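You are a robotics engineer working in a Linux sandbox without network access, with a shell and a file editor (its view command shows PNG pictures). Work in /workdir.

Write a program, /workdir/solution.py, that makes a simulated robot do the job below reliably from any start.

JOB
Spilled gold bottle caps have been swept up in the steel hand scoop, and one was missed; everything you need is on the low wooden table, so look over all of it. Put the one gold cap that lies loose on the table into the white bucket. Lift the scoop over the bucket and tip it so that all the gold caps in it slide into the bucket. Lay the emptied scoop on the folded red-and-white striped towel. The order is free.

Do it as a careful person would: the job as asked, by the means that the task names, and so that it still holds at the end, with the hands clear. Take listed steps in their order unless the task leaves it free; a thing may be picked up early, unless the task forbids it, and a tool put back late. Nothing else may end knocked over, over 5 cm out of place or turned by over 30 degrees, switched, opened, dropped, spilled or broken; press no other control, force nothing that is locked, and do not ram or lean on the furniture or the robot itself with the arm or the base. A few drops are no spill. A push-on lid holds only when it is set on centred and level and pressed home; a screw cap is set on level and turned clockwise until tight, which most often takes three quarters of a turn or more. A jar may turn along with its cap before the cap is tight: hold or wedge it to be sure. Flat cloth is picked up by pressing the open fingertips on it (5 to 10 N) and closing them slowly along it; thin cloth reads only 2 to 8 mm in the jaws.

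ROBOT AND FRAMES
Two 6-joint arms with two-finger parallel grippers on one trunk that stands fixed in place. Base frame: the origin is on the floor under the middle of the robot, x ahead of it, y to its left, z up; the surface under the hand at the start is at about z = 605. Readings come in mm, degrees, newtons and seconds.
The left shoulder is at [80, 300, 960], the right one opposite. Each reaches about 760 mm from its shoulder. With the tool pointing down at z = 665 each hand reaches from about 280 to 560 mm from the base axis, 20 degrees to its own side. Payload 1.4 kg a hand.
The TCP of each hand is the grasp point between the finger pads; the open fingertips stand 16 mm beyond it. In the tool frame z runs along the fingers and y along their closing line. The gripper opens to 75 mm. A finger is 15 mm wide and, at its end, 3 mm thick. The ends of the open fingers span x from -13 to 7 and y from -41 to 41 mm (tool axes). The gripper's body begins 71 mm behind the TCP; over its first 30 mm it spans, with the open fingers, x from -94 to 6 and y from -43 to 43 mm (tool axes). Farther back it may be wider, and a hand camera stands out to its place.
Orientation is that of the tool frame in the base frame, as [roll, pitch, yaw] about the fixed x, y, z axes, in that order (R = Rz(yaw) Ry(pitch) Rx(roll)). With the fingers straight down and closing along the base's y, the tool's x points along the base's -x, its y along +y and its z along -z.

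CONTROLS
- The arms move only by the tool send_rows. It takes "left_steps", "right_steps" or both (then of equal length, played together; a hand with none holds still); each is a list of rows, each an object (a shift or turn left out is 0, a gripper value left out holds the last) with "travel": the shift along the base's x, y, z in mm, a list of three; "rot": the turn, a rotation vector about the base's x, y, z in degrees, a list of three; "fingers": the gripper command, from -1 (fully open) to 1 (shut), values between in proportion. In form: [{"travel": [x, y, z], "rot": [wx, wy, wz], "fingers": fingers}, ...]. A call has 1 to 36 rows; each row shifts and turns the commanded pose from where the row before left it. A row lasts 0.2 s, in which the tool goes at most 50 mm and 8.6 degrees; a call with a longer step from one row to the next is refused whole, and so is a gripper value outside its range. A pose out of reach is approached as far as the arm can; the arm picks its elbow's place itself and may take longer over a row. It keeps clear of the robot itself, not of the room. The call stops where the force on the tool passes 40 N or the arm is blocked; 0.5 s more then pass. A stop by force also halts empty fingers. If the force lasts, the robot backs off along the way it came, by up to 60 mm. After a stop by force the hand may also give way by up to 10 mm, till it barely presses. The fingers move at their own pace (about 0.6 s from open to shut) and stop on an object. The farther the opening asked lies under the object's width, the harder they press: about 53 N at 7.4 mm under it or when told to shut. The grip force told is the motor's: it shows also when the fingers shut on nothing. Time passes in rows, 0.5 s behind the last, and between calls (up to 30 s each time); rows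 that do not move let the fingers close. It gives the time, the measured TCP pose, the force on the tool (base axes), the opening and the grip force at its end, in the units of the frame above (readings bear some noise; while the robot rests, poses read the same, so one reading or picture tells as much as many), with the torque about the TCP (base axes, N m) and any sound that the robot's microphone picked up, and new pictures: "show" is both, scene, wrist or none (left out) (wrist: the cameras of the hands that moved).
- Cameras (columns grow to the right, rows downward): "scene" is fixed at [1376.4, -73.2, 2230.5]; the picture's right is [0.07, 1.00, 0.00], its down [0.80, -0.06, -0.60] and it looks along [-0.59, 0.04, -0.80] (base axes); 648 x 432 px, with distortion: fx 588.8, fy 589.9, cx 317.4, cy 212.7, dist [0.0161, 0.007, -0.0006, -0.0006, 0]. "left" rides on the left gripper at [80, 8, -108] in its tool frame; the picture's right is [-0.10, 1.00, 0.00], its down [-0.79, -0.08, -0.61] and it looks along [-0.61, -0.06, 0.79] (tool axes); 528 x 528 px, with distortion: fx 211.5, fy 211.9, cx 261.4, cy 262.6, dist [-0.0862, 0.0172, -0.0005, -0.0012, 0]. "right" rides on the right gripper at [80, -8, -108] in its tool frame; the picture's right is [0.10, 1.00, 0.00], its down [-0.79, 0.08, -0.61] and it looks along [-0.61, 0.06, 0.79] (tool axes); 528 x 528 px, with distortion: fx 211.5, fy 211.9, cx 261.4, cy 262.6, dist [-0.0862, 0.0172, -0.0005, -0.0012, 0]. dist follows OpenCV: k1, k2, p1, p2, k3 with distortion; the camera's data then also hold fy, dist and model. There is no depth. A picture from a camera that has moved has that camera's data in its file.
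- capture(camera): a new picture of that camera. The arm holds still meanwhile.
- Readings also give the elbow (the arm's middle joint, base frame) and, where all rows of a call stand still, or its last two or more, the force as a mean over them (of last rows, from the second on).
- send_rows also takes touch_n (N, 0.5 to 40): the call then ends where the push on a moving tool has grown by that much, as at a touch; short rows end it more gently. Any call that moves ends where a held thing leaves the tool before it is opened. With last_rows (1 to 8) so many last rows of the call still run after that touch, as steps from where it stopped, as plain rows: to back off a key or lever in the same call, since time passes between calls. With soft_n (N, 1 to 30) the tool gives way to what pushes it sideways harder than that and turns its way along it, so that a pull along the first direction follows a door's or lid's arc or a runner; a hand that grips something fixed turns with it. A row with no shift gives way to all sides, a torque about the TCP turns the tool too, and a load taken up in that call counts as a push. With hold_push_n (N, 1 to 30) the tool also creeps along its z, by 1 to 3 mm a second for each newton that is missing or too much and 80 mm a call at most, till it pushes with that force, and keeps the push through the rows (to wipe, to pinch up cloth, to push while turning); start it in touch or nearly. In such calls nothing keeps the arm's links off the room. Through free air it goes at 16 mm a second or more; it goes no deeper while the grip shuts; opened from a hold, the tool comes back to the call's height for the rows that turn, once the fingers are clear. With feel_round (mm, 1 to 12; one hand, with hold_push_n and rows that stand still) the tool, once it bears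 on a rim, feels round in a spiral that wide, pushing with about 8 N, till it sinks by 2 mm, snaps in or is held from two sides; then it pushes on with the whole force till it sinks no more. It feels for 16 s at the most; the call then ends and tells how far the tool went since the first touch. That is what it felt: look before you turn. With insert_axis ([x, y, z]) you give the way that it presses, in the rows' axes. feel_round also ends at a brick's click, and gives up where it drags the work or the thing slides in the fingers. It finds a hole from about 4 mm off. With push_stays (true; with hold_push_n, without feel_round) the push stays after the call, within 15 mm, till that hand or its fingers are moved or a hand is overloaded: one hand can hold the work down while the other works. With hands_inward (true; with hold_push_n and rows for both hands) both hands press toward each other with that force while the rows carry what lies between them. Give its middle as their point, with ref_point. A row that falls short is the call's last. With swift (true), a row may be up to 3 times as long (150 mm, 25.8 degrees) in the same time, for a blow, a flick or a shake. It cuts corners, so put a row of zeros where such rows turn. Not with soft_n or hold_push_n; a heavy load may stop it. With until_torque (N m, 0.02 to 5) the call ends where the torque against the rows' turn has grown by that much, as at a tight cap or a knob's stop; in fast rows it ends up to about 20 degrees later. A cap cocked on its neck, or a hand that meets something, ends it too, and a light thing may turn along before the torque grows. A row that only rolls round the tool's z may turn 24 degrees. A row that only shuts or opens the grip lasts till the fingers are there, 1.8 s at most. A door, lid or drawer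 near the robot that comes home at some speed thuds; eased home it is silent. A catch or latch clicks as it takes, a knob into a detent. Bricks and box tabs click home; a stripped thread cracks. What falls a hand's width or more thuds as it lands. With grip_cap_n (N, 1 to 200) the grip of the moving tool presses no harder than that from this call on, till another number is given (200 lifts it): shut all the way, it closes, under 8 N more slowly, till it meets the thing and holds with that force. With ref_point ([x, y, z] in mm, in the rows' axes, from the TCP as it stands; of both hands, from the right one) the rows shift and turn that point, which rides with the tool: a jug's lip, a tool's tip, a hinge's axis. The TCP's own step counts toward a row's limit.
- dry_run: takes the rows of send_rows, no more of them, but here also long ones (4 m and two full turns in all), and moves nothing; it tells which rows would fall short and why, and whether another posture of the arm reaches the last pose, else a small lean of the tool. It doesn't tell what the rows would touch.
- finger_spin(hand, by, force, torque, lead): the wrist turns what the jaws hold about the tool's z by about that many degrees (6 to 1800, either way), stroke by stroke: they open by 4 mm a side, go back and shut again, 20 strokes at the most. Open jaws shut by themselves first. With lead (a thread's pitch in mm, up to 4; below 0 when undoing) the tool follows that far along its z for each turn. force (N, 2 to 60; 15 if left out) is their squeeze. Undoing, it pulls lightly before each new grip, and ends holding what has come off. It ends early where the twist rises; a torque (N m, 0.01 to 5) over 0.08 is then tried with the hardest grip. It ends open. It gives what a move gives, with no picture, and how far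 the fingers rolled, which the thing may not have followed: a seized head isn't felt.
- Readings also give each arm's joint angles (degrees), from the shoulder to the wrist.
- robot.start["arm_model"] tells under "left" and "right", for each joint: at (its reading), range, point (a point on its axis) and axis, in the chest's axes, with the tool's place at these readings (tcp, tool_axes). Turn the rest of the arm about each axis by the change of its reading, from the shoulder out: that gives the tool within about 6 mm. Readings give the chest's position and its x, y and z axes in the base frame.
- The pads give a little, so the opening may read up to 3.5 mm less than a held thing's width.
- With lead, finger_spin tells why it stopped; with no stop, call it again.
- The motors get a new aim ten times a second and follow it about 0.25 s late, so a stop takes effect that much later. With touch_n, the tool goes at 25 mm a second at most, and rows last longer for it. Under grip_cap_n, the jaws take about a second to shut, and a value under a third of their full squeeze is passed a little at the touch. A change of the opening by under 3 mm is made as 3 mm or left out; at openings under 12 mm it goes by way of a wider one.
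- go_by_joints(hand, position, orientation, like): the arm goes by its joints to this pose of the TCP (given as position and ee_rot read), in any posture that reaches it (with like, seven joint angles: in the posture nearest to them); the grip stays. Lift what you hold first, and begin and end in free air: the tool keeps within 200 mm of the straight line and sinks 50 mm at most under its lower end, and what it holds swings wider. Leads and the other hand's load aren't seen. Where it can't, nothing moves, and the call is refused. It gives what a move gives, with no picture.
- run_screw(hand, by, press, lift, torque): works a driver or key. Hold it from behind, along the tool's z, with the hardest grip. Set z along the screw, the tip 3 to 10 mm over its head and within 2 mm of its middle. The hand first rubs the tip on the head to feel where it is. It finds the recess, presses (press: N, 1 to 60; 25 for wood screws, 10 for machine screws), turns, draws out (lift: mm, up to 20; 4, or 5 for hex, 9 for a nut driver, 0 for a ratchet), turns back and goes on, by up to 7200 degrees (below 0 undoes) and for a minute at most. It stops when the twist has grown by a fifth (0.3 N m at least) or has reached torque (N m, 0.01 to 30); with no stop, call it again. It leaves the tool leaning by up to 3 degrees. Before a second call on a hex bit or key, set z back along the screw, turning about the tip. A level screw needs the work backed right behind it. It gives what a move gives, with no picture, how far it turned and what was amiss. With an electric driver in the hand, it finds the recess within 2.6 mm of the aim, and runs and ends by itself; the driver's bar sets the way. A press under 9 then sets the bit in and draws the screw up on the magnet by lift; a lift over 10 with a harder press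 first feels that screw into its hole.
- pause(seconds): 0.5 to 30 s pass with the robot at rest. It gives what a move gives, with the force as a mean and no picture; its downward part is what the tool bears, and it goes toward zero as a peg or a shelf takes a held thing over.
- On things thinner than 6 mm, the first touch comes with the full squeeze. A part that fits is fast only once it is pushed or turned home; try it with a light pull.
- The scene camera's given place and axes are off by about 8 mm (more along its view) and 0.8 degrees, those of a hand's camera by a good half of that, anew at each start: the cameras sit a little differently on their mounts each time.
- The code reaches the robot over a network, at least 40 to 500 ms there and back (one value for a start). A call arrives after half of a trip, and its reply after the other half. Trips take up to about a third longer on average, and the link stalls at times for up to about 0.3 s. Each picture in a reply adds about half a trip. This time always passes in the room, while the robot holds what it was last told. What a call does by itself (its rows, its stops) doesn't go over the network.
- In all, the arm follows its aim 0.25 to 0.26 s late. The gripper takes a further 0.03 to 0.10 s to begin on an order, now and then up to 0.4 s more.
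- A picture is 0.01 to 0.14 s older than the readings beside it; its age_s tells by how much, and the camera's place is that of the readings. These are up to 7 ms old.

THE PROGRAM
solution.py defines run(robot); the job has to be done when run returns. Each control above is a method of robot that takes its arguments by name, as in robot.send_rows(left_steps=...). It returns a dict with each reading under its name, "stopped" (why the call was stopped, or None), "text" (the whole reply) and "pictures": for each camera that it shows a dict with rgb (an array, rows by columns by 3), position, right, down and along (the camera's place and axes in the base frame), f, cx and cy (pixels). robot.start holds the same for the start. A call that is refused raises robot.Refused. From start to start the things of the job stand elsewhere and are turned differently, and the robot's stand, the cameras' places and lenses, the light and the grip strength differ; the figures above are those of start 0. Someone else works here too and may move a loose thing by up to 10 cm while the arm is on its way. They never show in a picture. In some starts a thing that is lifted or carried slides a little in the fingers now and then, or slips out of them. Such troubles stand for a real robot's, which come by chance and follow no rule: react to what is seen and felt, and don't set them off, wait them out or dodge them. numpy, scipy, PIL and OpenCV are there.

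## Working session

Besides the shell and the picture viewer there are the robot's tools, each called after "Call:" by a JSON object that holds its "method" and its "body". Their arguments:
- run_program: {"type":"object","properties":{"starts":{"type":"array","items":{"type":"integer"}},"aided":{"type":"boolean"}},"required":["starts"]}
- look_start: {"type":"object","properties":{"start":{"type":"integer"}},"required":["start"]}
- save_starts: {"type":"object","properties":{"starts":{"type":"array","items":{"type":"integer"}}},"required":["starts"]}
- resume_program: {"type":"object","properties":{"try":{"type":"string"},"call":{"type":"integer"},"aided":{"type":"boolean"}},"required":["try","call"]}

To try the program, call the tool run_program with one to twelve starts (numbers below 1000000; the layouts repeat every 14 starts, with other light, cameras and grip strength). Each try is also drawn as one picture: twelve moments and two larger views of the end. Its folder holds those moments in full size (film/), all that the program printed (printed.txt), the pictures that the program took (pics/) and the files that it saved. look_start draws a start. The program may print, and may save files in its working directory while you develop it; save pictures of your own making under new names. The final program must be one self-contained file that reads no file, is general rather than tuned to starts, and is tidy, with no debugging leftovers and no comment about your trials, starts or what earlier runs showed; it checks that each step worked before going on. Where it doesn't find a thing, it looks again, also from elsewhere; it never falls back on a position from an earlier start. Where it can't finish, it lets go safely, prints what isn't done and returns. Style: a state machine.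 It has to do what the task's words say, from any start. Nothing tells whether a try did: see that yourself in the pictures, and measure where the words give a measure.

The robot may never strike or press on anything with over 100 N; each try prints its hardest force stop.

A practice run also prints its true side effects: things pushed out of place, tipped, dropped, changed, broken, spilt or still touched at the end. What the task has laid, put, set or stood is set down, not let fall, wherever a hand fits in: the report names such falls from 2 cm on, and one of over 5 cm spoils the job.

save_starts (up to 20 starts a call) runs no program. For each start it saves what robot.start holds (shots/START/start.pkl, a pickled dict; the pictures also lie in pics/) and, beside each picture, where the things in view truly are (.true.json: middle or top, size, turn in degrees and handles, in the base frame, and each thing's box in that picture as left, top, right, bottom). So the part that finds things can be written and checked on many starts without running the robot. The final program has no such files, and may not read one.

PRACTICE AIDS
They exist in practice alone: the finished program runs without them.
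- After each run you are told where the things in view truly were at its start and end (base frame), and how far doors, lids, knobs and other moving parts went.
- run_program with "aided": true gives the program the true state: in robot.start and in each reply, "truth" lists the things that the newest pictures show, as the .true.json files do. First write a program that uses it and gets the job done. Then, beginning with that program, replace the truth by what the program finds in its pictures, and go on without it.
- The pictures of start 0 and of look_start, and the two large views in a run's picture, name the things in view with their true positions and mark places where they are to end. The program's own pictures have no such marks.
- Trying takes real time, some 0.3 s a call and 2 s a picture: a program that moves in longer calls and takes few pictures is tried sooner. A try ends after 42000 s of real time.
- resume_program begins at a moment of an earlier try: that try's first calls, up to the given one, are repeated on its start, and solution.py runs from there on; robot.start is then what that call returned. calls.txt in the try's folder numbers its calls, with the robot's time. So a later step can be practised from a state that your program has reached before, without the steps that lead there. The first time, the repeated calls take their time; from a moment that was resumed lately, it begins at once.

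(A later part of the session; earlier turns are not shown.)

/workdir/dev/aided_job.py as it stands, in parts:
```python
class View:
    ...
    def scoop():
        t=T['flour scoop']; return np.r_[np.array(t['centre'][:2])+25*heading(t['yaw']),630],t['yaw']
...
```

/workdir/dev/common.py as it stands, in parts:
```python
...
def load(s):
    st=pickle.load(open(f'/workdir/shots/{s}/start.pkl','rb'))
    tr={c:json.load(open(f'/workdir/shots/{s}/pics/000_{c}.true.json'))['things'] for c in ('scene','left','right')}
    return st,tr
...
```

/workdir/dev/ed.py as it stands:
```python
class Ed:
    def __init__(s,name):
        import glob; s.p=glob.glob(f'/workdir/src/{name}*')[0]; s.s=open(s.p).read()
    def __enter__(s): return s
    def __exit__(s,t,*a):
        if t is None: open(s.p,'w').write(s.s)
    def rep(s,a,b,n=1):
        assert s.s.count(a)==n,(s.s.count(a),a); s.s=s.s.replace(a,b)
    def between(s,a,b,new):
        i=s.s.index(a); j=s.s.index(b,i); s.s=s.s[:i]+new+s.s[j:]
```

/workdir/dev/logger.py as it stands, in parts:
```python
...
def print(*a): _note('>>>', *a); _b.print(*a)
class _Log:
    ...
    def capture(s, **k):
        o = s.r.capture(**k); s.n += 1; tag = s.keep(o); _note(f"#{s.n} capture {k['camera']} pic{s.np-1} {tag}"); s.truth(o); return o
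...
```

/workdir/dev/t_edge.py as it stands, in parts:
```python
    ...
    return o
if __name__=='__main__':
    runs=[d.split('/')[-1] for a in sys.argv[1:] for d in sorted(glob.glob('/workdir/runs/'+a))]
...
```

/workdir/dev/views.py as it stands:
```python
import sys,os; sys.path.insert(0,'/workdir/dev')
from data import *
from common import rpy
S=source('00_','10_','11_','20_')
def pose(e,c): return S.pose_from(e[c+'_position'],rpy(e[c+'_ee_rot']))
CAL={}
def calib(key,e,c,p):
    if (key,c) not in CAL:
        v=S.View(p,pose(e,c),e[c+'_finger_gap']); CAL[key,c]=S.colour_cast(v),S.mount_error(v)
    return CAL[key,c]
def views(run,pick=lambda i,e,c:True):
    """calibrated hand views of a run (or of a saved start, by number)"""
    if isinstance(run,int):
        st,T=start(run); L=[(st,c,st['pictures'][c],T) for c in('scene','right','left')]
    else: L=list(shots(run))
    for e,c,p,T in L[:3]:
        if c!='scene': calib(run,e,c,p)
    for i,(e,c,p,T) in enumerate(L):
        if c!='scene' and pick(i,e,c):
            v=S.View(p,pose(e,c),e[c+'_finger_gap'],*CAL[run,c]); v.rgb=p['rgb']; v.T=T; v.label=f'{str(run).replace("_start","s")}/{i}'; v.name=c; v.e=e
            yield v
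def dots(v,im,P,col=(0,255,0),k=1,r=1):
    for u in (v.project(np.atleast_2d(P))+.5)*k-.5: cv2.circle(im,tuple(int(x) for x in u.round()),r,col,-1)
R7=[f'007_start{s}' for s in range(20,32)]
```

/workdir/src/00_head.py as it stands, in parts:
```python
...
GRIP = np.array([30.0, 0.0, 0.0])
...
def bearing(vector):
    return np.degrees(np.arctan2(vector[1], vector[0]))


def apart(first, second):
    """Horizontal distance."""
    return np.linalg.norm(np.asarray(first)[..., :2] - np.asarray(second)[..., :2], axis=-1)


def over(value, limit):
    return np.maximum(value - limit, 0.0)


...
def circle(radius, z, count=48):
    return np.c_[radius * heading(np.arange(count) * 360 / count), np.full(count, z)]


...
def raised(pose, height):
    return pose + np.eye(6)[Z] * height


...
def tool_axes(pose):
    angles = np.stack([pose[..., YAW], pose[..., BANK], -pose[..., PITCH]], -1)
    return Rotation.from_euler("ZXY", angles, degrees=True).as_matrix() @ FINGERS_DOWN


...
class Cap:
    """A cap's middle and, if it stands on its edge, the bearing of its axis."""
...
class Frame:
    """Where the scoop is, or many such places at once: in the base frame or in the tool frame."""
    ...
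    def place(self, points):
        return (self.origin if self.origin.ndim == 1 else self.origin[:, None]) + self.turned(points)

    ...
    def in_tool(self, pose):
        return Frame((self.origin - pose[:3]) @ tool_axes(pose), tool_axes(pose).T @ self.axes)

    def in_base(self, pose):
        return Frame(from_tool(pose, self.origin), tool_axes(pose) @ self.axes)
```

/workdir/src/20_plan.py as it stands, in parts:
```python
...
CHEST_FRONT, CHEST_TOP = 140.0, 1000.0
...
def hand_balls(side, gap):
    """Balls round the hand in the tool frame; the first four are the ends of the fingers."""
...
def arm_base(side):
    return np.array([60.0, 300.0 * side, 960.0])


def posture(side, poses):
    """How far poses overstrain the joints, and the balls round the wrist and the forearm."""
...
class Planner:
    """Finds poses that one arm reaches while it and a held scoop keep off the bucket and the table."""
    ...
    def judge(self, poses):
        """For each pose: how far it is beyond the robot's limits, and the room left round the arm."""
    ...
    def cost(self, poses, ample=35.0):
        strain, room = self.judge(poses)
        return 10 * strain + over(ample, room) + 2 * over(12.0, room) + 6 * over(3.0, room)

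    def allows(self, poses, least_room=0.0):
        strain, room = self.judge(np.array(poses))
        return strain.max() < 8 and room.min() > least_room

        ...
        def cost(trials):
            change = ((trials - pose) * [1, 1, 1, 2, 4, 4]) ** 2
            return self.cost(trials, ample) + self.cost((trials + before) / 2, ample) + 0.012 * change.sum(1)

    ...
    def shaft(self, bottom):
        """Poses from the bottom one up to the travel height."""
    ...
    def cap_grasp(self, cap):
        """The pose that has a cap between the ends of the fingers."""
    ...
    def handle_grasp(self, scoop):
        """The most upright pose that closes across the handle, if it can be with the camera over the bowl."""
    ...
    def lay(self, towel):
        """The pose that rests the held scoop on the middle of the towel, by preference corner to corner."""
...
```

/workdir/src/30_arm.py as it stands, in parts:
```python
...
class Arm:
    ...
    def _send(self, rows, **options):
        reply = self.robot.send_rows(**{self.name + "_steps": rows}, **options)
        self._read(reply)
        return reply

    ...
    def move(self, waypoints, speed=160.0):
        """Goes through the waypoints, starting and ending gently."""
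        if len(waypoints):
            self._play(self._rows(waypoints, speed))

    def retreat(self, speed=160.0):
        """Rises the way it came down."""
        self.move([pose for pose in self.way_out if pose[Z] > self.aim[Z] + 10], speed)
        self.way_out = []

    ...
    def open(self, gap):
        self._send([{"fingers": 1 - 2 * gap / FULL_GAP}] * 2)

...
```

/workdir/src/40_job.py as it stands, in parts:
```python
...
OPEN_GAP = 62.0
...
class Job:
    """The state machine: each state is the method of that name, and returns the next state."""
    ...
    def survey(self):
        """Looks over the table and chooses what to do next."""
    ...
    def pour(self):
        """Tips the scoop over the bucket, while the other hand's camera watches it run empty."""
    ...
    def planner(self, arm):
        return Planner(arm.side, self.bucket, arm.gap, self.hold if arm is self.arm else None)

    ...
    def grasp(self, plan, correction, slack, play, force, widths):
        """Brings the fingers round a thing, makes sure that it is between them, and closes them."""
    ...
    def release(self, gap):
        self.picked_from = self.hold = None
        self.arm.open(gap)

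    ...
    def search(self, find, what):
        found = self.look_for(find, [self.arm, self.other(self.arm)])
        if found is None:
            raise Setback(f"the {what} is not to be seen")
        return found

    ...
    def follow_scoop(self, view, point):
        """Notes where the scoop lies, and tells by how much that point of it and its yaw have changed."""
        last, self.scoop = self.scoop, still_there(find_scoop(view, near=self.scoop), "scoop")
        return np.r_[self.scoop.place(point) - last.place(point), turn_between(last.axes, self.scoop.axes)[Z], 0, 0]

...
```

Call:
{"method": "run_program", "body": {"starts": [4], "aided": true}}

```text
start 4: the program ran to its end; ended at 54 s after 160 calls; force stops 0; side effects: none; picture: runs/016_start4/film.png
truly, at the start (base frame, mm): spare screw cap middle [501.0, -229.0, 613.0], turned 133.0 degrees; bucket middle [500.0, -50.0, 737.0], turned -90.0 degrees; flour scoop middle [450.0, 260.0, 626.0], turned 0.0 degrees; spare screw cap middle [450.0, 258.0, 622.0], turned -90.0 degrees; spare screw cap middle [414.0, 259.0, 621.0], turned -90.0 degrees; folded tea towel middle [340.0, 120.0, 613.0], turned -90.0 degrees; bucket handle middle [367.0, -50.0, 843.0], turned to 93.0 degrees (shut 93.0, open -93.0)
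truly, at the end (base frame, mm): spare screw cap middle [501.0, -229.0, 613.0], turned 133.0 degrees; bucket middle [500.0, -50.0, 737.0], turned -90.0 degrees; flour scoop middle [450.0, 260.0, 626.0], turned 0.0 degrees; spare screw cap middle [450.0, 258.0, 622.0], turned -90.0 degrees; spare screw cap middle [414.0, 259.0, 621.0], turned -90.0 degrees; folded tea towel middle [340.0, 120.0, 613.0], turned -90.0 degrees; bucket handle middle [367.0, -50.0, 843.0], turned to 93.0 degrees (shut 93.0, open -93.0)
truly, parts that move: bucket handle turns from 93 (shut) to -93 (open) degrees: 93 at the start, 93 to 93 on the way, 93 at the end
right hand would fall short: row 24, 25, 26, 27, 28, 29, 30, 31 (row 24: the arm would meet the robot's body; short by 12.0 mm and 0.0 degrees; no clear posture reaches the last pose from here)
```

```bash
cd /workdir && cat > dev/t_body.py <<'E'
import sys,re; sys.path.insert(0,'dev')
from views import *
out=pickle.load(open('runs/016_start4/body.pkl','rb'))
import collections
why=collections.Counter(); B=[]
for part,t in out:
    m=re.search(r'\(row (\d+): (.*?); short by ([\d.]+) mm',t)
    why[m[2] if m else t[:40]]+=1
    if m and 'body' in m[2] and int(m[1])>7:
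        p=part[int(m[1])].copy(); p[0]+=float(m[3]); B.append(p)
print(why); B=np.array(B+[[276.6,-129.8,849,130.9,-20,-9.3],[279.8,-132,843.8,132.2,-19.9,-9.1],[275,-126,868,134,-26,-14]])
def balls(P,gap=75):
    _,c,r=S.posture(-1,P); b=S.hand_balls(-1,gap); ax=S.tool_axes(P)
    return np.concatenate([P[:,None,:3]+b[:,:3]@np.swapaxes(ax,1,2),c],1),np.r_[b[:,3],r],len(b)
C,r,nb=balls(B)
if __name__=='__main__':
    print(len(B),nb,len(r))
    import matplotlib; matplotlib.use('Agg'); import matplotlib.pyplot as plt
E
python3 - <<'E'
exec(open('/workdir/dev/t_body.py').read().split("if __name__")[0].replace("'dev'","'/workdir/dev'"))
print(len(B),nb,len(r))
x=np.where(C[...,2]<1000,C[...,0]-r,999); k=x.argmin(1); i=np.arange(len(B))
R=np.c_[x[i,k],C[i,k,1],C[i,k,2],k,B]
np.set_printoptions(precision=0)
o=np.argsort(R[:,0]); print(R[o[:6]]); print(R[o[-22:]]); print(np.percentile(R[:,0],[10,25,50,75,90]))
print(S.Planner(-1,None,75).judge(B)[0].round())
E
```

```text
Counter({"the arm would meet the robot's body": 127, 'every row is in reach': 33})
130 41 62
[[  18.  -55.  940.   24.  160.  -58.  875.   -7.   24.   -4.]
 [  24.  -23.  908.   15.  146.  -40.  876.  146.  -19.    5.]
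 [  31. -161.  963.   15.  135. -222.  927.  121.  -18.    9.]
 [  40. -145.  943.   25.  176. -114.  875.   17.   22.   -6.]
 [  54.  -11.  934.   24.  181.   -2.  844.   -9.   11.    6.]
 [  55. -105.  876.   25.  190. -107.  799.    1.   19.   -2.]]
[[ 163.  -85.  829.    9.  229.  -86.  773.   88.    3.   -2.]
 [ 163.  -75.  862.   15.  272. -105.  806.  137.   -6.    8.]
 [ 164.  -80.  800.   15.  236. -168.  755.   96.   -8.    1.]
 [ 164.   47.  862.   15.  231.  -23.  787.  103.    5.   11.]
 [ 164. -108.  808.   15.  257. -159.  743.  123.   -1.   11.]
 [ 164.   44.  859.   15.  255.   -2.  788.  124.    3.   11.]
 [ 164.   43.  852.   15.  271.   18.  790.  138.   -1.    6.]
 [ 165. -123.  829.   15.  267. -160.  766.  133.   -2.    9.]
 [ 165.    0.  834.   15.  268.  -11.  763.  132.   14.   -7.]
 [ 165.  -54.  830.   15.  269. -112.  790.  123.  -16.    8.]
 [ 165.   21.  809.   24.  284.  -23.  719.  -35.   11.    7.]
 [ 165.   -4.  826.   15.  271.  -51.  778.  125.   -8.    3.]
 [ 165.  -66.  791.    9.  227.  -89.  736.   75.   -7.   -3.]
 [ 166.   76.  831.   15.  265.   20.  778.  112.    2.   -8.]
 [ 166.  -25.  798.    9.  215.  -67.  744.   68.  -24.    2.]
 [ 166. -183.  808.    1.  207. -202.  809.   60.  -20.   12.]
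 [ 166. -144.  658.   15.  289. -154.  624.  145.  -12.   -6.]
 [ 167.  -61.  823.   15.  287.  -91.  794.  139.  -20.    5.]
 [ 167. -174.  842.    1.  205. -197.  845.   54.  -15.    9.]
 [ 167.  -81.  804.   15.  291.  -98.  779.  146.  -23.    6.]
 [ 167. -162.  837.    9.  208. -200.  776.   58.  -15.    7.]
 [ 172. -223.  996.    5.  205. -256.  955.   17.   20.   11.]]
[ 75. 105. 141. 161. 165.]
[12.  6.  0.  0.  1. 18.  0. 46. 27.  0. 26. 15. 29.  0. 27.  0.  0. 27. 29.  0. 23.  5. 27. 44.  9. 18.  0. 27. 29. 15. 18.  0. 18. 11. 45. 23.  0. 29. 23. 27. 27.  8. 18.  8. 23.  2.  0. 23.  3.
  0. 14. 23.  0.  0. 18. 23. 23.  0. 29.  4. 18. 23.  0.  0.  5. 23. 10. 14.  0. 23.  0.  0. 23. 27.  0.  0. 23.  0. 23.  0.  3. 29.  0.  0.  0. 19. 23. 33.  0. 29. 14. 27.  0. 27.  7.  0.  0. 29.
 25. 29. 23. 12. 34.  0. 14.  0. 13. 15. 23.  6.  0.  0. 23. 20.  0.  6.  0.  0.  0. 12. 27. 34. 22.  0. 18. 18. 23.  0.  0. 18.]
```

```bash
cd /workdir && python3 - <<'E'
exec(open('/workdir/dev/t_body.py').read().split("if __name__")[0].replace("'dev'","'/workdir/dev'"))
# free poses: rows before the first failure
F=[]
for part,t in out:
    m=re.search(r'\(row (\d+): (.*?); short by ([\d.]+) mm',t)
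    F+=list(part[7:int(m[1]) if m else None])
F=np.array(F); CF,_,_=balls(F)
print(len(F))
# fit: body = box (x<X0, |y|<Y0, z<Z0) with own margin per group of balls
groups=np.zeros(len(r),int); groups[24:32]=1; groups[32:37]=2; groups[37:41]=1; groups[41:53]=3; groups[53:]=4
def dist(C,q):
    d=np.sqrt(np.maximum(C[...,0]-q[0],0)**2+np.maximum(abs(C[...,1])-q[1],0)**2+np.maximum(C[...,2]-q[2],0)**2)
    d2=np.sqrt(np.maximum(C[...,0]-q[3],0)**2+np.maximum(C[...,2]-q[4],0)**2)
    return (np.minimum(d,d2)-r).min(1)-q[5]
from scipy.optimize import differential_evolution as de
res=de(lambda q:np.minimum(abs(dist(C,q)),25).mean()+3*np.minimum(np.maximum(-dist(CF[::5],q),0),25).mean(),[(50,200),(50,400),(600,1100),(-50,170),(800,1200),(0,80)],seed=1,maxiter=120,tol=0)
print(res.x,res.fun); print(np.sort(dist(C,res.x)).round()); print(np.sort(dist(CF,res.x))[:10].round()); print(dist(C[-3:],res.x))
E
```

```text
Counter({"the arm would meet the robot's body": 127, 'every row is in reach': 33})
2875
[ 163.5  268.5  860.6   18.1 1196.1    0. ] 6.749259029895248
[-18. -14. -14. -14. -14. -14. -14. -14. -14. -14. -14. -14. -14. -14. -14. -14. -14. -14. -14. -14. -13. -12. -12. -12. -12. -12. -12. -12. -12. -12. -12. -12. -12. -11.  -9.  -9.  -8.  -8.  -5.
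  -4.  -4.  -4.  -4.  -3.  -3.  -3.  -3.  -3.  -3.  -3.  -3.  -3.  -3.  -2.  -2.  -2.  -2.  -2.  -2.  -2.  -2.  -2.  -2.  -1.  -1.  -1.  -1.  -1.  -1.  -1.  -1.  -1.  -1.  -0.  -0.  -0.  -0.   0.
   0.   0.   0.   0.   0.   0.   0.   0.   1.   1.   1.   1.   1.   1.   1.   1.   1.   1.   2.   2.   2.   2.   2.   2.   2.   2.   2.   3.   3.   3.   3.   3.   3.   3.   3.   3.   3.   3.   4.
   4.   4.   4.   5.   5.   5.   5.   6.   7.   8.   8.  12.  13.]
[-18. -15. -14. -14. -14. -14. -14. -14. -14. -14.]
[-4.5 -3.9 -2.9]
```

```bash
cd /workdir && python3 - <<'E'
import sys; sys.path.insert(0,'dev')
from ed import Ed
with Ed('20') as e:
    e.rep('CHEST_FRONT, CHEST_TOP = 140.0, 1000.0\n','''
# The front and the top of the robot's trunk and of its chest.
BODY = (165.0, 870.0), (120.0, 1000.0)
''')
    e.rep('''        from_chest = np.hypot(over(centres[..., X], CHEST_FRONT), over(centres[..., Z], CHEST_TOP))
        strain += over(radii + 15, from_chest).max(1)
''','''        for front, top in BODY:
            strain += over(radii + 15, np.hypot(over(centres[..., X], front), over(centres[..., Z], top))).max(1)
''')
E
cat > dev/t_near.py <<'E'
import sys; sys.path.insert(0,'/workdir/dev')
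from views import *
from multiprocessing import Pool
b=np.array(eval(sys.argv[1]),float)
def one(c):
    if S.apart(c,b)<122: return '   .  '
    cap=S.Cap(np.array([*c,613.])); best=None
    for side in(-1,1):
        p=S.Planner(side,b,62); g=p.cap_grasp(cap); k=p.cost(g[None])[0]+.2*S.apart(S.arm_base(side),cap.middle)
        if best is None or k<best[0]: best=k,p,g
    _,p,g=best; st,room=p.judge(p.shaft(g))
    return f"{'RL'[p.side>0]}{room.min():4.0f}{'!' if st.max()>=8 or room.min()<=-12 else ' '}"
xs=range(230,640,30); ys=range(-420,-60,30)
with Pool(2) as P: r=P.map(one,[(x,y) for x in xs for y in ys])
print('    '+''.join(f'{y:5d} ' for y in ys))
for i,x in enumerate(xs): print(x,''.join(r[i*len(ys):(i+1)*len(ys)]))
E
time python3 dev/t_near.py 500,-50
```

```text
     -420  -390  -360  -330  -300  -270  -240  -210  -180  -150  -120   -90 
230 R  44 R  44 R  46 R  46 R  47 R  47 R  38 R  44 R  44 R  41 R  35 R  35 
260 R  48 R  48 R  48 R  48 R  48 R  37 R  48 R  38 R  38 R  37 R  35 R  36 
290 R  48 R  48 R  48 R  48 R  48 R  36 R  37 R  37 R  37 R  35 R  31 R  30 
320 R  48 R  48 R  48 R  48 R  48 R  36 R  37 R  35 R  36 R  33 R  35 R  30 
350 R  48 R  48 R  48 R  48 R  47 R  35 R  37 R  35 R  35 R  35 R  21 R  13 
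380 R  48 R  48 R  48 R  48 R  40 R  35 R  35 R  35 R  34 R  17 R  -0 R  -7 
410 R  48 R  48 R  48 R  48 R  37 R  35 R  35 R  35 R  19 R   5    .     .  
440 R  48 R  48 R  48 R  48 R  36 R  35 R  35 R  26 R   8    .     .     .  
470 R  48 R  48 R  48 R  48 R  36 R  35 R  35 R  22 R   5    .     .     .  
500 R  48 R  48 R  48 R  48 R  36 R  35 R  35 R  19 R   2    .     .     .  
530 R  49 R  48 R  48 R  48 R  39 R  35 R  35 R  14 R  -2    .     .     .  
560 R  50 R  50 R  50 R  35 R  43 R  35 R  33 R  12 R  -4    .     .     .  
590 R  49 R  49 R  49 R  48 R  50 R  35 R  34 R  27 R   2 R -23!   .     .  
620 R  47 R  47 R  48 R  48 R  48 R  36 R  35 R  19 R   4 R -12!R -37!R -43!
real	0m37.770s
user	1m10.341s
sys	0m0.098s
```

```bash
cd /workdir && cat > dev/probe_grip.py <<'E'

def run(robot):
    job = Job(robot); job.survey(); job.follow_bucket = lambda: False
    arm = job.arm = job.arms[1]
    def tilt():
        return [t for t in robot.capture(camera="left")["truth"] if t["name"] == "flour scoop"][0]["tilt"]
    for gx, gz, pitch in [(30, 0, 5), (20, 0, 5), (42, 0, 5), (54, 2, 5), (30, -6, 5), (20, -6, 5), (30, 0, 28), (20, -3, 28), (20, 0, -12), (30, 5, 5), (42, -3, 28), (30, 0, 5)]:
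        GRIP[:] = gx, 0, gz
        def plan():
            return job.planner(arm).shaft(np.array([*job.scoop.place(GRIP), bearing(job.scoop.axes[:, X]), pitch, 0]))
        try:
            arm.open(OPEN_GAP)
            job.grasp(plan, lambda view: job.follow_scoop(view, GRIP), slack=0, play=(22, 10, 13), force=200, widths=(9, 27))
        except Setback as s:
            print(gx, gz, pitch, s); arm.retreat(); continue
        low = arm.aim.copy(); o = f"{gx},{gz},{pitch} z{arm.pose[Z]:.0f} g{arm.gap} t{tilt()}:"
        arm.move([raised(low, 45)], 80); t0 = tilt(); o += f" {t0}"
        for f in 40, 30, 22, 16, 12, 9, 6, 4:
            r = arm._send([{"fingers": 1.0}] * 3, grip_cap_n=f); t = tilt(); o += f" {r['left_grasp_force']:.0f}N:{t}"
            if abs(t - t0) > 7: break
        print(o)
        try: arm.move([low], 60)
        except Setback as s: print(s)
        job.release(50); arm.move([raised(low, 80)], 80)
E
dev/build dev/probe_grip.py
```

```text
1313 solution.py
```

Call:
{"method": "run_program", "body": {"starts": [77,80], "aided": true}}

```text
start 77: the program crashed; ended at 341 s after 251 calls; force stops 0; side effects: scoop is still touched; picture: runs/017_start77/film.png
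truly, at the start (base frame, mm): spare screw cap middle [395.0, -201.0, 613.0], turned 62.0 degrees; bucket middle [500.0, 0.0, 737.0], turned -90.0 degrees; flour scoop middle [450.0, 310.0, 626.0], turned 0.0 degrees; spare screw cap middle [450.0, 308.0, 622.0], turned -90.0 degrees; spare screw cap middle [414.0, 309.0, 621.0], turned -90.0 degrees; folded tea towel middle [340.0, 170.0, 613.0], turned -90.0 degrees; bucket handle middle [367.0, 0.0, 843.0], turned to 93.0 degrees (shut 93.0, open -93.0)
truly, at the end (base frame, mm): 
truly, parts that move: bucket handle turns from 93 (shut) to -93 (open) degrees: 93 at the start, 93 to 93 on the way, 93 at the end
30,0,5 z625 g19.5 t1: 1 37N:6 32N:10
20,0,5 z626 g17.6 t0: 0 37N:1 30N:10
42,0,5 z627 g21.1 t0: 0 37N:1 30N:1 24N:0 16N:10
54,2,5 z627 g21.4 t1: 1 37N:1 30N:1 25N:1 19N:1 13N:10
30,-6,5 z622 g19.5 t0: 1 37N:1 30N:7 24N:10
20,-6,5 z621 g17.6 t0: 0 37N:0 30N:0 24N:4 19N:6 13N:11
30,0,28 z629 g18.3 t0: 1 37N:12
20,-3,28 z634 g17.2 t43: 44 36N:44 30N:44 24N:43 19N:43 13N:43 13N:43 7N:43 7N:43
20 0 -12 the scoop is no longer there
Traceback (most recent call last):
  File "solution.py", line 1305, in run
    low = arm.aim.copy(); o = f"{gx},{gz},{pitch} z{arm.pose[Z]:.0f} g{arm.gap} t{tilt()}:"
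                                                                                  ~~~~^^
  File "solution.py", line 1295, in tilt
    return [t for t in robot.capture(camera="left")["truth"] if t["name"] == "flour scoop"][0]["tilt"]
           ~~~~~~~~~~~~~~~~~~~~~~~~~~~~~~~~~~~~~~~~~~~~~~~~~~~~~~~~~~~~~~~~~~~~~~~~~~~~~~~~^^^
IndexError: list index out of range

start 80: the program ran to its end; ended at 299 s after 222 calls; force stops 0; side effects: none; picture: runs/017_start80/film.png
truly, at the start (base frame, mm): spare screw cap middle [523.0, -227.0, 613.0], turned -90.0 degrees; bucket middle [600.0, -50.0, 737.0], turned -90.0 degrees; flour scoop middle [550.0, 260.0, 626.0], turned 0.0 degrees; spare screw cap middle [550.0, 258.0, 622.0], turned -90.0 degrees; spare screw cap middle [514.0, 259.0, 621.0], turned -90.0 degrees; folded tea towel middle [440.0, 120.0, 613.0], turned -90.0 degrees; bucket handle middle [467.0, -50.0, 843.0], turned to 93.0 degrees (shut 93.0, open -93.0)
truly, at the end (base frame, mm): spare screw cap middle [523.0, -227.0, 613.0], turned -90.0 degrees; bucket middle [600.0, -50.0, 737.0], turned -90.0 degrees; flour scoop middle [542.0, 249.0, 626.0], turned 0.0 degrees; spare screw cap middle [542.0, 248.0, 621.0], turned -90.0 degrees; spare screw cap middle [505.0, 248.0, 621.0], turned -91.0 degrees; folded tea towel middle [440.0, 120.0, 613.0], turned -90.0 degrees; bucket handle middle [467.0, -50.0, 843.0], turned to 93.0 degrees (shut 93.0, open -93.0)
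truly, parts that move: bucket handle turns from 93 (shut) to -93 (open) degrees: 93 at the start, 93 to 93 on the way, 93 at the end
30 0 5 the hand's goal does not stay put
20 0 5 the hand's goal does not stay put
42 0 5 the hand's goal does not stay put
54 2 5 the hand's goal does not stay put
30 -6 5 the hand's goal does not stay put
20 -6 5 the hand's goal does not stay put
30,0,28 z629 g18.0 t2: 10 36N:10 29N:10 24N:10 17N:10 12N:10 12N:10 8N:10 8N:10
20,-3,28 z625 g16.6 t0: 1 36N:2 29N:6 24N:9
20 0 -12 the hand's goal does not stay put
30 5 5 the hand's goal does not stay put
42,-3,28 z623 g20.9 t2: 9 36N:9 28N:9 23N:9 17N:9 12N:9 13N:9 8N:9 8N:9
30 0 5 the hand's goal does not stay put
```

```bash
cd /workdir && cat > dev/probe_grip.py <<'E'

def run(robot):
    job = Job(robot); job.survey(); job.follow_bucket = lambda: False
    arm = job.arm = job.arms[1]
    def tilt():
        return ([t["tilt"] for t in robot.capture(camera="left")["truth"] if t["name"] == "flour scoop"] or [-1])[0]
    configs = [(gx, gz, p) for p in (5, 21, -8) for gx in (38, 48, 58, 68) for gz in (-4, 4)]
    res = []
    for gx, gz, pitch in configs:
        GRIP[:] = gx, 0, gz
        def plan():
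            return job.planner(arm).shaft(np.array([*job.scoop.place(GRIP), bearing(job.scoop.axes[:, X]), pitch, 0]))
        try:
            if not job.planner(arm).allows(plan()[:2]): continue
            arm.open(OPEN_GAP)
            job.grasp(plan, lambda view: job.follow_scoop(view, GRIP), slack=0, play=(22, 10, 13), force=200, widths=(9, 27))
        except Setback as s:
            print(gx, gz, pitch, s); arm.retreat(); continue
        low = arm.aim.copy(); o = f"{gx},{gz},{pitch} z{arm.pose[Z]:.0f} g{arm.gap}"; t0 = tilt()
        arm.move([raised(low, 50)], 80)
        for f in 200, 36, 28, 22, 17, 12, 8:
            r = arm._send([{"fingers": 1.0}] * 3, grip_cap_n=f); t = tilt()
            if abs(t - t0) > 5: break
        res.append(o + f" t{t0}-{t} {r['left_grasp_force']:.0f}N")
        arm._send([{"fingers": 1.0}] * 3, grip_cap_n=10)
        try: arm.move([low], 60)
        except Setback as s: print(s)
        job.release(50); arm.move([raised(low, 80)], 80)
    print(" | ".join(res))
E
dev/build dev/probe_grip.py
```

```text
1318 solution.py
```

Call:
{"method": "run_program", "body": {"starts": [77,43], "aided": true}}

```text
start 77: the program ran to its end; ended at 901 s after 680 calls; force stops 0; side effects: none; picture: runs/018_start77/film.png
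truly, at the start (base frame, mm): spare screw cap middle [395.0, -201.0, 613.0], turned 62.0 degrees; bucket middle [500.0, 0.0, 737.0], turned -90.0 degrees; flour scoop middle [450.0, 310.0, 626.0], turned 0.0 degrees; spare screw cap middle [450.0, 308.0, 622.0], turned -90.0 degrees; spare screw cap middle [414.0, 309.0, 621.0], turned -90.0 degrees; folded tea towel middle [340.0, 170.0, 613.0], turned -90.0 degrees; bucket handle middle [367.0, 0.0, 843.0], turned to 93.0 degrees (shut 93.0, open -93.0)
truly, at the end (base frame, mm): spare screw cap middle [395.0, -201.0, 613.0], turned 62.0 degrees; bucket middle [500.0, 0.0, 737.0], turned -90.0 degrees; flour scoop middle [399.0, 307.0, 626.0], turned 9.0 degrees; spare screw cap middle [337.0, 302.0, 621.0], turned 168.0 degrees; spare screw cap middle [306.0, 292.0, 619.0], turned -10.0 degrees; folded tea towel middle [340.0, 170.0, 613.0], turned -90.0 degrees; bucket handle middle [367.0, 0.0, 843.0], turned to 93.0 degrees (shut 93.0, open -93.0)
truly, parts that move: bucket handle turns from 93 (shut) to -93 (open) degrees: 93 at the start, 93 to 93 on the way, 93 at the end
38,-4,5 z622 g20.7 t0-12 37N | 38,4,5 z630 g21.1 t0-12 24N | 48,-4,5 z622 g20.7 t0-11 12N | 48,4,5 z630 g21.4 t0-12 18N | 58,-4,5 z624 g21.1 t0-12 17N | 58,4,5 z636 g21.8 t0-11 18N | 68,-4,5 z623 g20.7 t0-13 18N | 68,4,5 z634 g21.4 t0-11 19N | 38,-4,21 z626 g20.3 t0-9 37N | 38,4,21 z633 g19.9 t0-13 61N | 48,-4,21 z624 g21.1 t0-12 20N | 48,4,21 z628 g21.4 t0-12 30N | 58,-4,21 z625 g21.4 t1-13 24N | 58,4,21 z635 g21.8 t0-13 30N | 68,-4,21 z621 g20.3 t5-12 23N | 68,4,21 z632 g21.4 t2-14 23N | 38,-4,-8 z626 g20.3 t5-11 36N | 38,4,-8 z637 g19.9 t6-13 24N | 48,-4,-8 z626 g20.7 t2-14 24N | 48,4,-8 z635 g21.4 t7-13 36N | 58,-4,-8 z629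 g21.4 t23-21 11N | 58,4,-8 z638 g21.8 t23-23 13N | 68,-4,-8 z623 g20.7 t24-23 7N | 68,4,-8 z637 g21.4 t23-22 13N

start 43: the program ran to its end; ended at 762 s after 635 calls; force stops 0; side effects: none; picture: runs/018_start43/film.png
truly, at the start (base frame, mm): spare screw cap middle [444.0, -321.0, 613.0], turned -10.0 degrees; bucket middle [500.0, -100.0, 737.0], turned -90.0 degrees; flour scoop middle [450.0, 210.0, 626.0], turned 0.0 degrees; spare screw cap middle [450.0, 208.0, 622.0], turned -90.0 degrees; spare screw cap middle [414.0, 209.0, 621.0], turned -90.0 degrees; folded tea towel middle [340.0, 70.0, 613.0], turned -90.0 degrees; bucket handle middle [367.0, -100.0, 843.0], turned to 93.0 degrees (shut 93.0, open -93.0)
truly, at the end (base frame, mm): spare screw cap middle [444.0, -321.0, 613.0], turned -10.0 degrees; bucket middle [500.0, -100.0, 737.0], turned -90.0 degrees; flour scoop middle [410.0, 197.0, 626.0], turned 10.0 degrees; spare screw cap middle [406.0, 195.0, 621.0], turned -78.0 degrees; spare screw cap middle [318.0, 183.0, 619.0], turned 9.0 degrees; folded tea towel middle [340.0, 70.0, 613.0], turned -90.0 degrees; bucket handle middle [367.0, -100.0, 843.0], turned to 93.0 degrees (shut 93.0, open -93.0)
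truly, parts that move: bucket handle turns from 93 (shut) to -93 (open) degrees: 93 at the start, 93 to 93 on the way, 93 at the end
38,-4,5 z624 g20.5 t1-12 37N | 38,4,5 z629 g20.9 t0-12 37N | 48,-4,5 z621 g20.5 t1-12 22N | 48,4,5 z628 g21.3 t0-11 18N | 58,-4,5 z621 g20.5 t1-12 17N | 58,4,5 z633 g21.7 t0-13 22N | 68,-4,5 z622 g20.1 t1-11 35N | 68,4,5 z630 g21.3 t0-10 18N | 38,-4,21 z627 g20.1 t0-12 20N | 38,4,21 z634 g20.5 t0-7 60N | 48,-4,21 z624 g21.3 t0-8 36N | 48,4,21 z631 g21.7 t0-12 30N | 58,-4,21 z624 g21.3 t0-11 25N | 58,4,21 z632 g21.7 t0-9 30N | 68,-4,21 z626 g20.5 t0-11 13N | 68,4,21 z632 g21.7 t0-11 29N | 38,-4,-8 z622 g20.1 t0-11 29N | 38,4,-8 z631 g20.9 t1-8 60N | 48,-4,-8 z621 g20.5 t1-10 29N | 48,4,-8 z630 g21.3 t0-12 29N | 58,-4,-8 z621 g20.5 t1-11 24N | 58,4,-8 z631 g21.7 t0-13 28N | 68,-4,-8 z622 g20.1 t0-11 36N | 68,4,-8 z627 g20.9 t0-11 24N
```

```bash
cd /workdir && python3 - <<'E'
import sys; sys.path.insert(0,'dev')
from ed import Ed
with Ed('00') as e: e.rep('GRIP = np.array([30.0, 0.0, 0.0])','GRIP = np.array([53.0, 0.0, 0.0])')
E
cat dev/t_stress.py dev/t_pour.py; time python3 dev/t_pour.py | tail -30
```

```text
"""finders on recorded pictures made very bright / dark"""
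import sys; sys.path.insert(0,'/workdir/dev')
from views import *
from multiprocessing import Pool
def results(run,red):
    L=list(shots(run)); cal={}; out={}; first=None
    for i,(e,c,p,T) in enumerate(L):
        if c=='scene': continue
        ps,gap=pose(e,c),e[c+'_finger_gap']
        if c not in cal:
            v=S.View(p,ps,gap,S.colour_cast(S.View(p,ps,gap))); k=1 if red is None else red/np.median(p['rgb'][v.wood>.3][:,0])
            q={**p,'rgb':np.clip(p['rgb']*k,0,255).astype(np.uint8)}; cast=S.colour_cast(S.View(q,ps,gap))
            cal[c]=k,cast,S.mount_error(S.View(q,ps,gap,cast)); out[i,'mount']=cal[c][2]; continue
        k,cast,me=cal[c]; v=S.View({**p,'rgb':np.clip(p['rgb']*k,0,255).astype(np.uint8)},ps,gap,cast,me); tag=e['tag']; b=np.array(T['bucket']['centre'][:2])
        if tag.endswith(('survey>search>look_for','measure_bucket','post_watcher','put_cap>approach')): out[i,'bucket']=S.find_bucket(v)
        elif tag.endswith(('pick_cap>grasp','pick_cap>grasp>approach')): v.hide(S.bucket_shape(b,-30)); out[i,'cap']=S.find_cap(v,ps,150)
        elif tag.endswith(('pick_scoop>grasp','pick_scoop>grasp>approach','check_laid')):
            s=S.find_scoop(v); out[i,'scoop'+tag[-4:]]=s and s.origin
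            if s and tag.endswith('grasp'): first=s.in_tool(ps); first.origin[1]-=first.place(S.GRIP)[1]
        elif tag.endswith('look_past_scoop') and first: h=S.find_hold(v,first); out[i,'hold']=h and h.place(S.LIP)
        elif tag=='put_cap': out[i,'gold']=np.array([100.*S.shows_gold(v,[*b,0]+S.circle(120,609))])
    return out
def one(run):
    a=results(run,None); o=[f'{k}=None' for k,x in a.items() if x is None]
    for red in (255,125):
        for k,x in results(run,red).items():
            y=a.get(k)
            if y is not None and (x is None or np.linalg.norm(x-y)>(5 if k[1]=='mount' else 10)): o.append(f'{red}:{k[1]}{k[0]}:'+('None' if x is None else '%.0f'%np.linalg.norm(x-y)))
    return run+' '+' '.join(o)
if __name__=='__main__':
    runs=[d.split('/')[-1] for a in sys.argv[1:] for d in sorted(glob.glob('/workdir/runs/'+a))]
    with Pool(2) as p: print('\n'.join(p.map(one,runs,1)))
import sys; sys.path.insert(0,'/workdir/dev')
from views import *
from multiprocessing import Pool
def hold(pitch,droop):
    sc=S.Frame(np.array([0,0,630.]),np.eye(3)); return sc.in_tool(np.array([30,0,630,0,pitch,0.])).moved(np.array([0,0,0,0,-droop,0.]))
def one(a):
    d,pitch,droop=a; b=S.arm_base(1)[:2]+d*S.heading(-37); P=S.Planner(1,b,18,hold(pitch,droop)); t=P.pour(); st,rm=P.judge(t)
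    lips=np.array([P.hold.in_base(p).place(S.LIP) for p in t])
    return f'{a} st{st.max():.0f} rm{rm.min():.0f} lip{S.apart(lips,b)[[0,2,5]].round()} {t[0,3:].round()} {t[-1,3:].round()}'
if __name__=='__main__':
    with Pool(2) as p: print('\n'.join(p.map(one,[(d,pi,dr) for d in(480,560,640,680,705,730) for pi,dr in((5,3),(10,3),(5,18))])))
(480, 5, 3) st0 rm40 lip[10.  5.  3.] [63. -3. -8.] [22. 86. -0.]
(480, 10, 3) st0 rm33 lip[10.  5.  4.] [58.  2. -8.] [21. 91.  1.]
(480, 5, 18) st0 rm54 lip[7. 5. 4.] [ 65. -18. -11.] [36. 71. -3.]
(560, 5, 3) st0 rm37 lip[23. 17.  7.] [ 64.  -3. -19.] [25. 86. -8.]
(560, 10, 3) st0 rm30 lip[24. 16.  5.] [ 60.   2. -20.] [24. 91. -5.]
(560, 5, 18) st0 rm55 lip[14. 13. 16.] [ 78. -18. -14.] [ 42.  71. -15.]
(640, 5, 3) st0 rm34 lip[30. 27. 21.] [ 75.  -3. -29.] [ 28.  86. -17.]
(640, 10, 3) st0 rm30 lip[34. 31. 30.] [ 68.   2. -32.] [ 25.  91. -12.]
(640, 5, 18) st0 rm41 lip[26. 27. 28.] [ 83. -18. -22.] [ 43.  71. -25.]
(680, 5, 3) st0 rm33 lip[42. 34. 22.] [ 72.  -3. -35.] [ 29.  86. -22.]
(680, 10, 3) st0 rm30 lip[41. 37. 33.] [ 73.   2. -36.] [ 24.  91. -19.]
(680, 5, 18) st0 rm36 lip[34. 32. 29.] [ 81. -18. -27.] [ 42.  71. -29.]
(705, 5, 3) st0 rm31 lip[54. 42. 26.] [ 74.  -3. -36.] [ 29.  86. -27.]
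(705, 10, 3) st0 rm30 lip[55. 47. 37.] [ 75.   2. -36.] [ 25.  91. -25.]
(705, 5, 18) st0 rm32 lip[35. 34. 32.] [ 84. -18. -30.] [ 41.  71. -33.]
(730, 5, 3) st0 rm32 lip[59. 46. 28.] [ 82.  -3. -36.] [ 31.  86. -34.]
(730, 10, 3) st0 rm25 lip[61. 49. 34.] [ 75.   2. -36.] [ 27.  91. -34.]
(730, 5, 18) st0 rm31 lip[41. 37. 32.] [ 79. -18. -35.] [ 42.  71. -34.]
real	0m13.020s
user	0m22.098s
sys	0m3.039s
```

```bash
cd /workdir && python3 - <<'E'
import sys; sys.path.insert(0,'dev')
from ed import Ed
with Ed('00') as e: e.rep('GRIP = np.array([53.0, 0.0, 0.0])\n','GRIP = np.array([53.0, 0.0, 0.0])\nHANDLE_END = np.array([88.0, 0.0, 13.0])\n')
with Ed('40') as e: e.rep('3 * GRIP + circle(30, 0)','HANDLE_END + circle(30, -13)')
E
cat > dev/t_pour.py <<'E'
import sys; sys.path.insert(0,'/workdir/dev')
from views import *
from multiprocessing import Pool
def one(a):
    b0,sh=map(np.array,a); b=(b0+sh).astype(float); sc=S.Frame(np.array([b0[0]-50+26,b0[1]+310,630.]),np.eye(3))
    P=S.Planner(1,b,62); g=P.handle_grasp(sc); s0,r0=P.judge(P.shaft(g))
    P=S.Planner(1,b,21,sc.in_tool(g)); t=P.pour(); st,rm=P.judge(t)
    lips=np.array([P.hold.in_base(p).place(S.LIP) for p in t])
    l=P.lay(np.array([b0[0]-160,b0[1]+170,0.])); s2,r2=P.judge(P.shaft(l))
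    return f'{a} grasp{g[4:].round()} {s0.max():.0f}/{r0.min():.0f} pour {st.max():.0f}/{rm.min():.0f} lip{S.apart(lips,b)[[0,2,5]].round()} {t[0,3:].round()} {t[-1,3:].round()} lay{l[3:].round()} {s2.max():.0f}/{r2.min():.0f}'
if __name__=='__main__':
    with Pool(2) as p: print('\n'.join(p.map(one,[(b,s) for b in((500,-100),(500,0),(550,-100),(600,-50)) for s in((0,0),(0,-100),(80,-60),(-70,-70),(60,80))])))
E
time python3 dev/t_pour.py
```

```text
((500, -100), (0, 0)) grasp[ 5. -0.] 0/59 pour 0/51 lip[29. 23. 13.] [ 70.   0. -23.] [ 20.  89. -12.] lay[52.  5.  0.] 0/36
((500, -100), (0, -100)) grasp[ 5. -0.] 0/59 pour 0/46 lip[38. 30. 18.] [ 63.   0. -33.] [ 15.  89. -20.] lay[45.  5. -0.] 0/75
((500, -100), (80, -60)) grasp[ 5. -0.] 0/59 pour 0/40 lip[38. 34. 28.] [ 74.   0. -35.] [ 24.  89. -25.] lay[45.  5. -0.] 0/75
((500, -100), (-70, -70)) grasp[ 5. -0.] 0/59 pour 0/51 lip[27. 20. 10.] [ 62.   0. -24.] [ 11.  89. -12.] lay[45.  5. -0.] 0/47
((500, -100), (60, 80)) grasp[ 5. -0.] 0/35 pour 0/50 lip[25. 19. 12.] [ 81.   0. -23.] [ 30.  89. -12.] lay[-120.    5.    0.] 0/41
((500, 0), (0, 0)) grasp[5. 0.] 0/59 pour 0/54 lip[18. 13.  6.] [ 72.   0. -14.] [27. 89. -7.] lay[45.  5.  0.] 0/38
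((500, 0), (0, -100)) grasp[5. 0.] 0/59 pour 0/52 lip[26. 21. 13.] [ 71.   0. -24.] [ 20.  89. -11.] lay[45.  5.  0.] 0/75
((500, 0), (80, -60)) grasp[5. 0.] 0/59 pour 0/48 lip[32. 26. 17.] [ 81.   0. -28.] [ 29.  89. -17.] lay[45.  5.  0.] 0/75
((500, 0), (-70, -70)) grasp[5. 0.] 0/59 pour 0/54 lip[15. 11.  6.] [ 63.   0. -14.] [16. 89. -4.] lay[45.  5.  0.] 0/47
((500, 0), (60, 80)) grasp[ 5. -0.] 0/35 pour 0/54 lip[19. 14.  8.] [ 86.   0. -17.] [38. 89. -7.] lay[-120.    5.   -0.] 0/41
((550, -100), (0, 0)) grasp[12.  0.] 0/59 pour 0/40 lip[37. 27. 13.] [ 64.   7. -31.] [ 24.  96. -11.] lay[65. 12.  0.] 0/36
((550, -100), (0, -100)) grasp[12.  0.] 0/59 pour 0/30 lip[60. 45. 23.] [ 65.   7. -36.] [ 18.  96. -23.] lay[45. 12.  0.] 0/75
((550, -100), (80, -60)) grasp[12.  0.] 0/59 pour 0/30 lip[61. 48. 37.] [ 75.   7. -36.] [ 24.  96. -34.] lay[45. 12.  0.] 0/75
((550, -100), (-70, -70)) grasp[12.  0.] 0/59 pour 0/40 lip[35. 25. 11.] [ 56.   7. -31.] [ 15.  96. -12.] lay[45. 12.  0.] 0/47
((550, -100), (60, 80)) grasp[12.  0.] 0/35 pour 0/38 lip[35. 28. 19.] [ 71.   7. -31.] [ 33.  96. -12.] lay[-120.   12.    0.] 0/37
((600, -50), (0, 0)) grasp[22.  0.] 0/57 pour 0/35 lip[41. 28.  7.] [ 62.  17. -33.] [ 21. 106.  -9.] lay[78. 22.  0.] 0/35
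((600, -50), (0, -100)) grasp[22.  0.] 0/57 pour 0/30 lip[61. 39. 21.] [ 63.  18. -36.] [ 18. 106. -26.] lay[45. 22.  0.] 0/73
((600, -50), (80, -60)) grasp[22.  0.] 0/57 pour 5/16 lip[63. 59. 54.] [ 91.  17. -36.] [  3. 106. -36.] lay[45. 22.  0.] 0/73
((600, -50), (-70, -70)) grasp[22.  0.] 0/57 pour 0/39 lip[46. 29.  7.] [ 51.  18. -30.] [ 12. 106.  -7.] lay[45. 22.  0.] 0/47
((600, -50), (60, 80)) grasp[22. -0.] 0/35 pour 0/37 lip[53. 34.  6.] [ 64.  17. -36.] [ 38. 106.  -9.] lay[ 88.  22. -11.] 0/39
real	0m20.668s
user	0m34.435s
sys	0m3.623s
```

```bash
cd /workdir && dev/build dev/logger.py
```

```text
1345 solution.py
```

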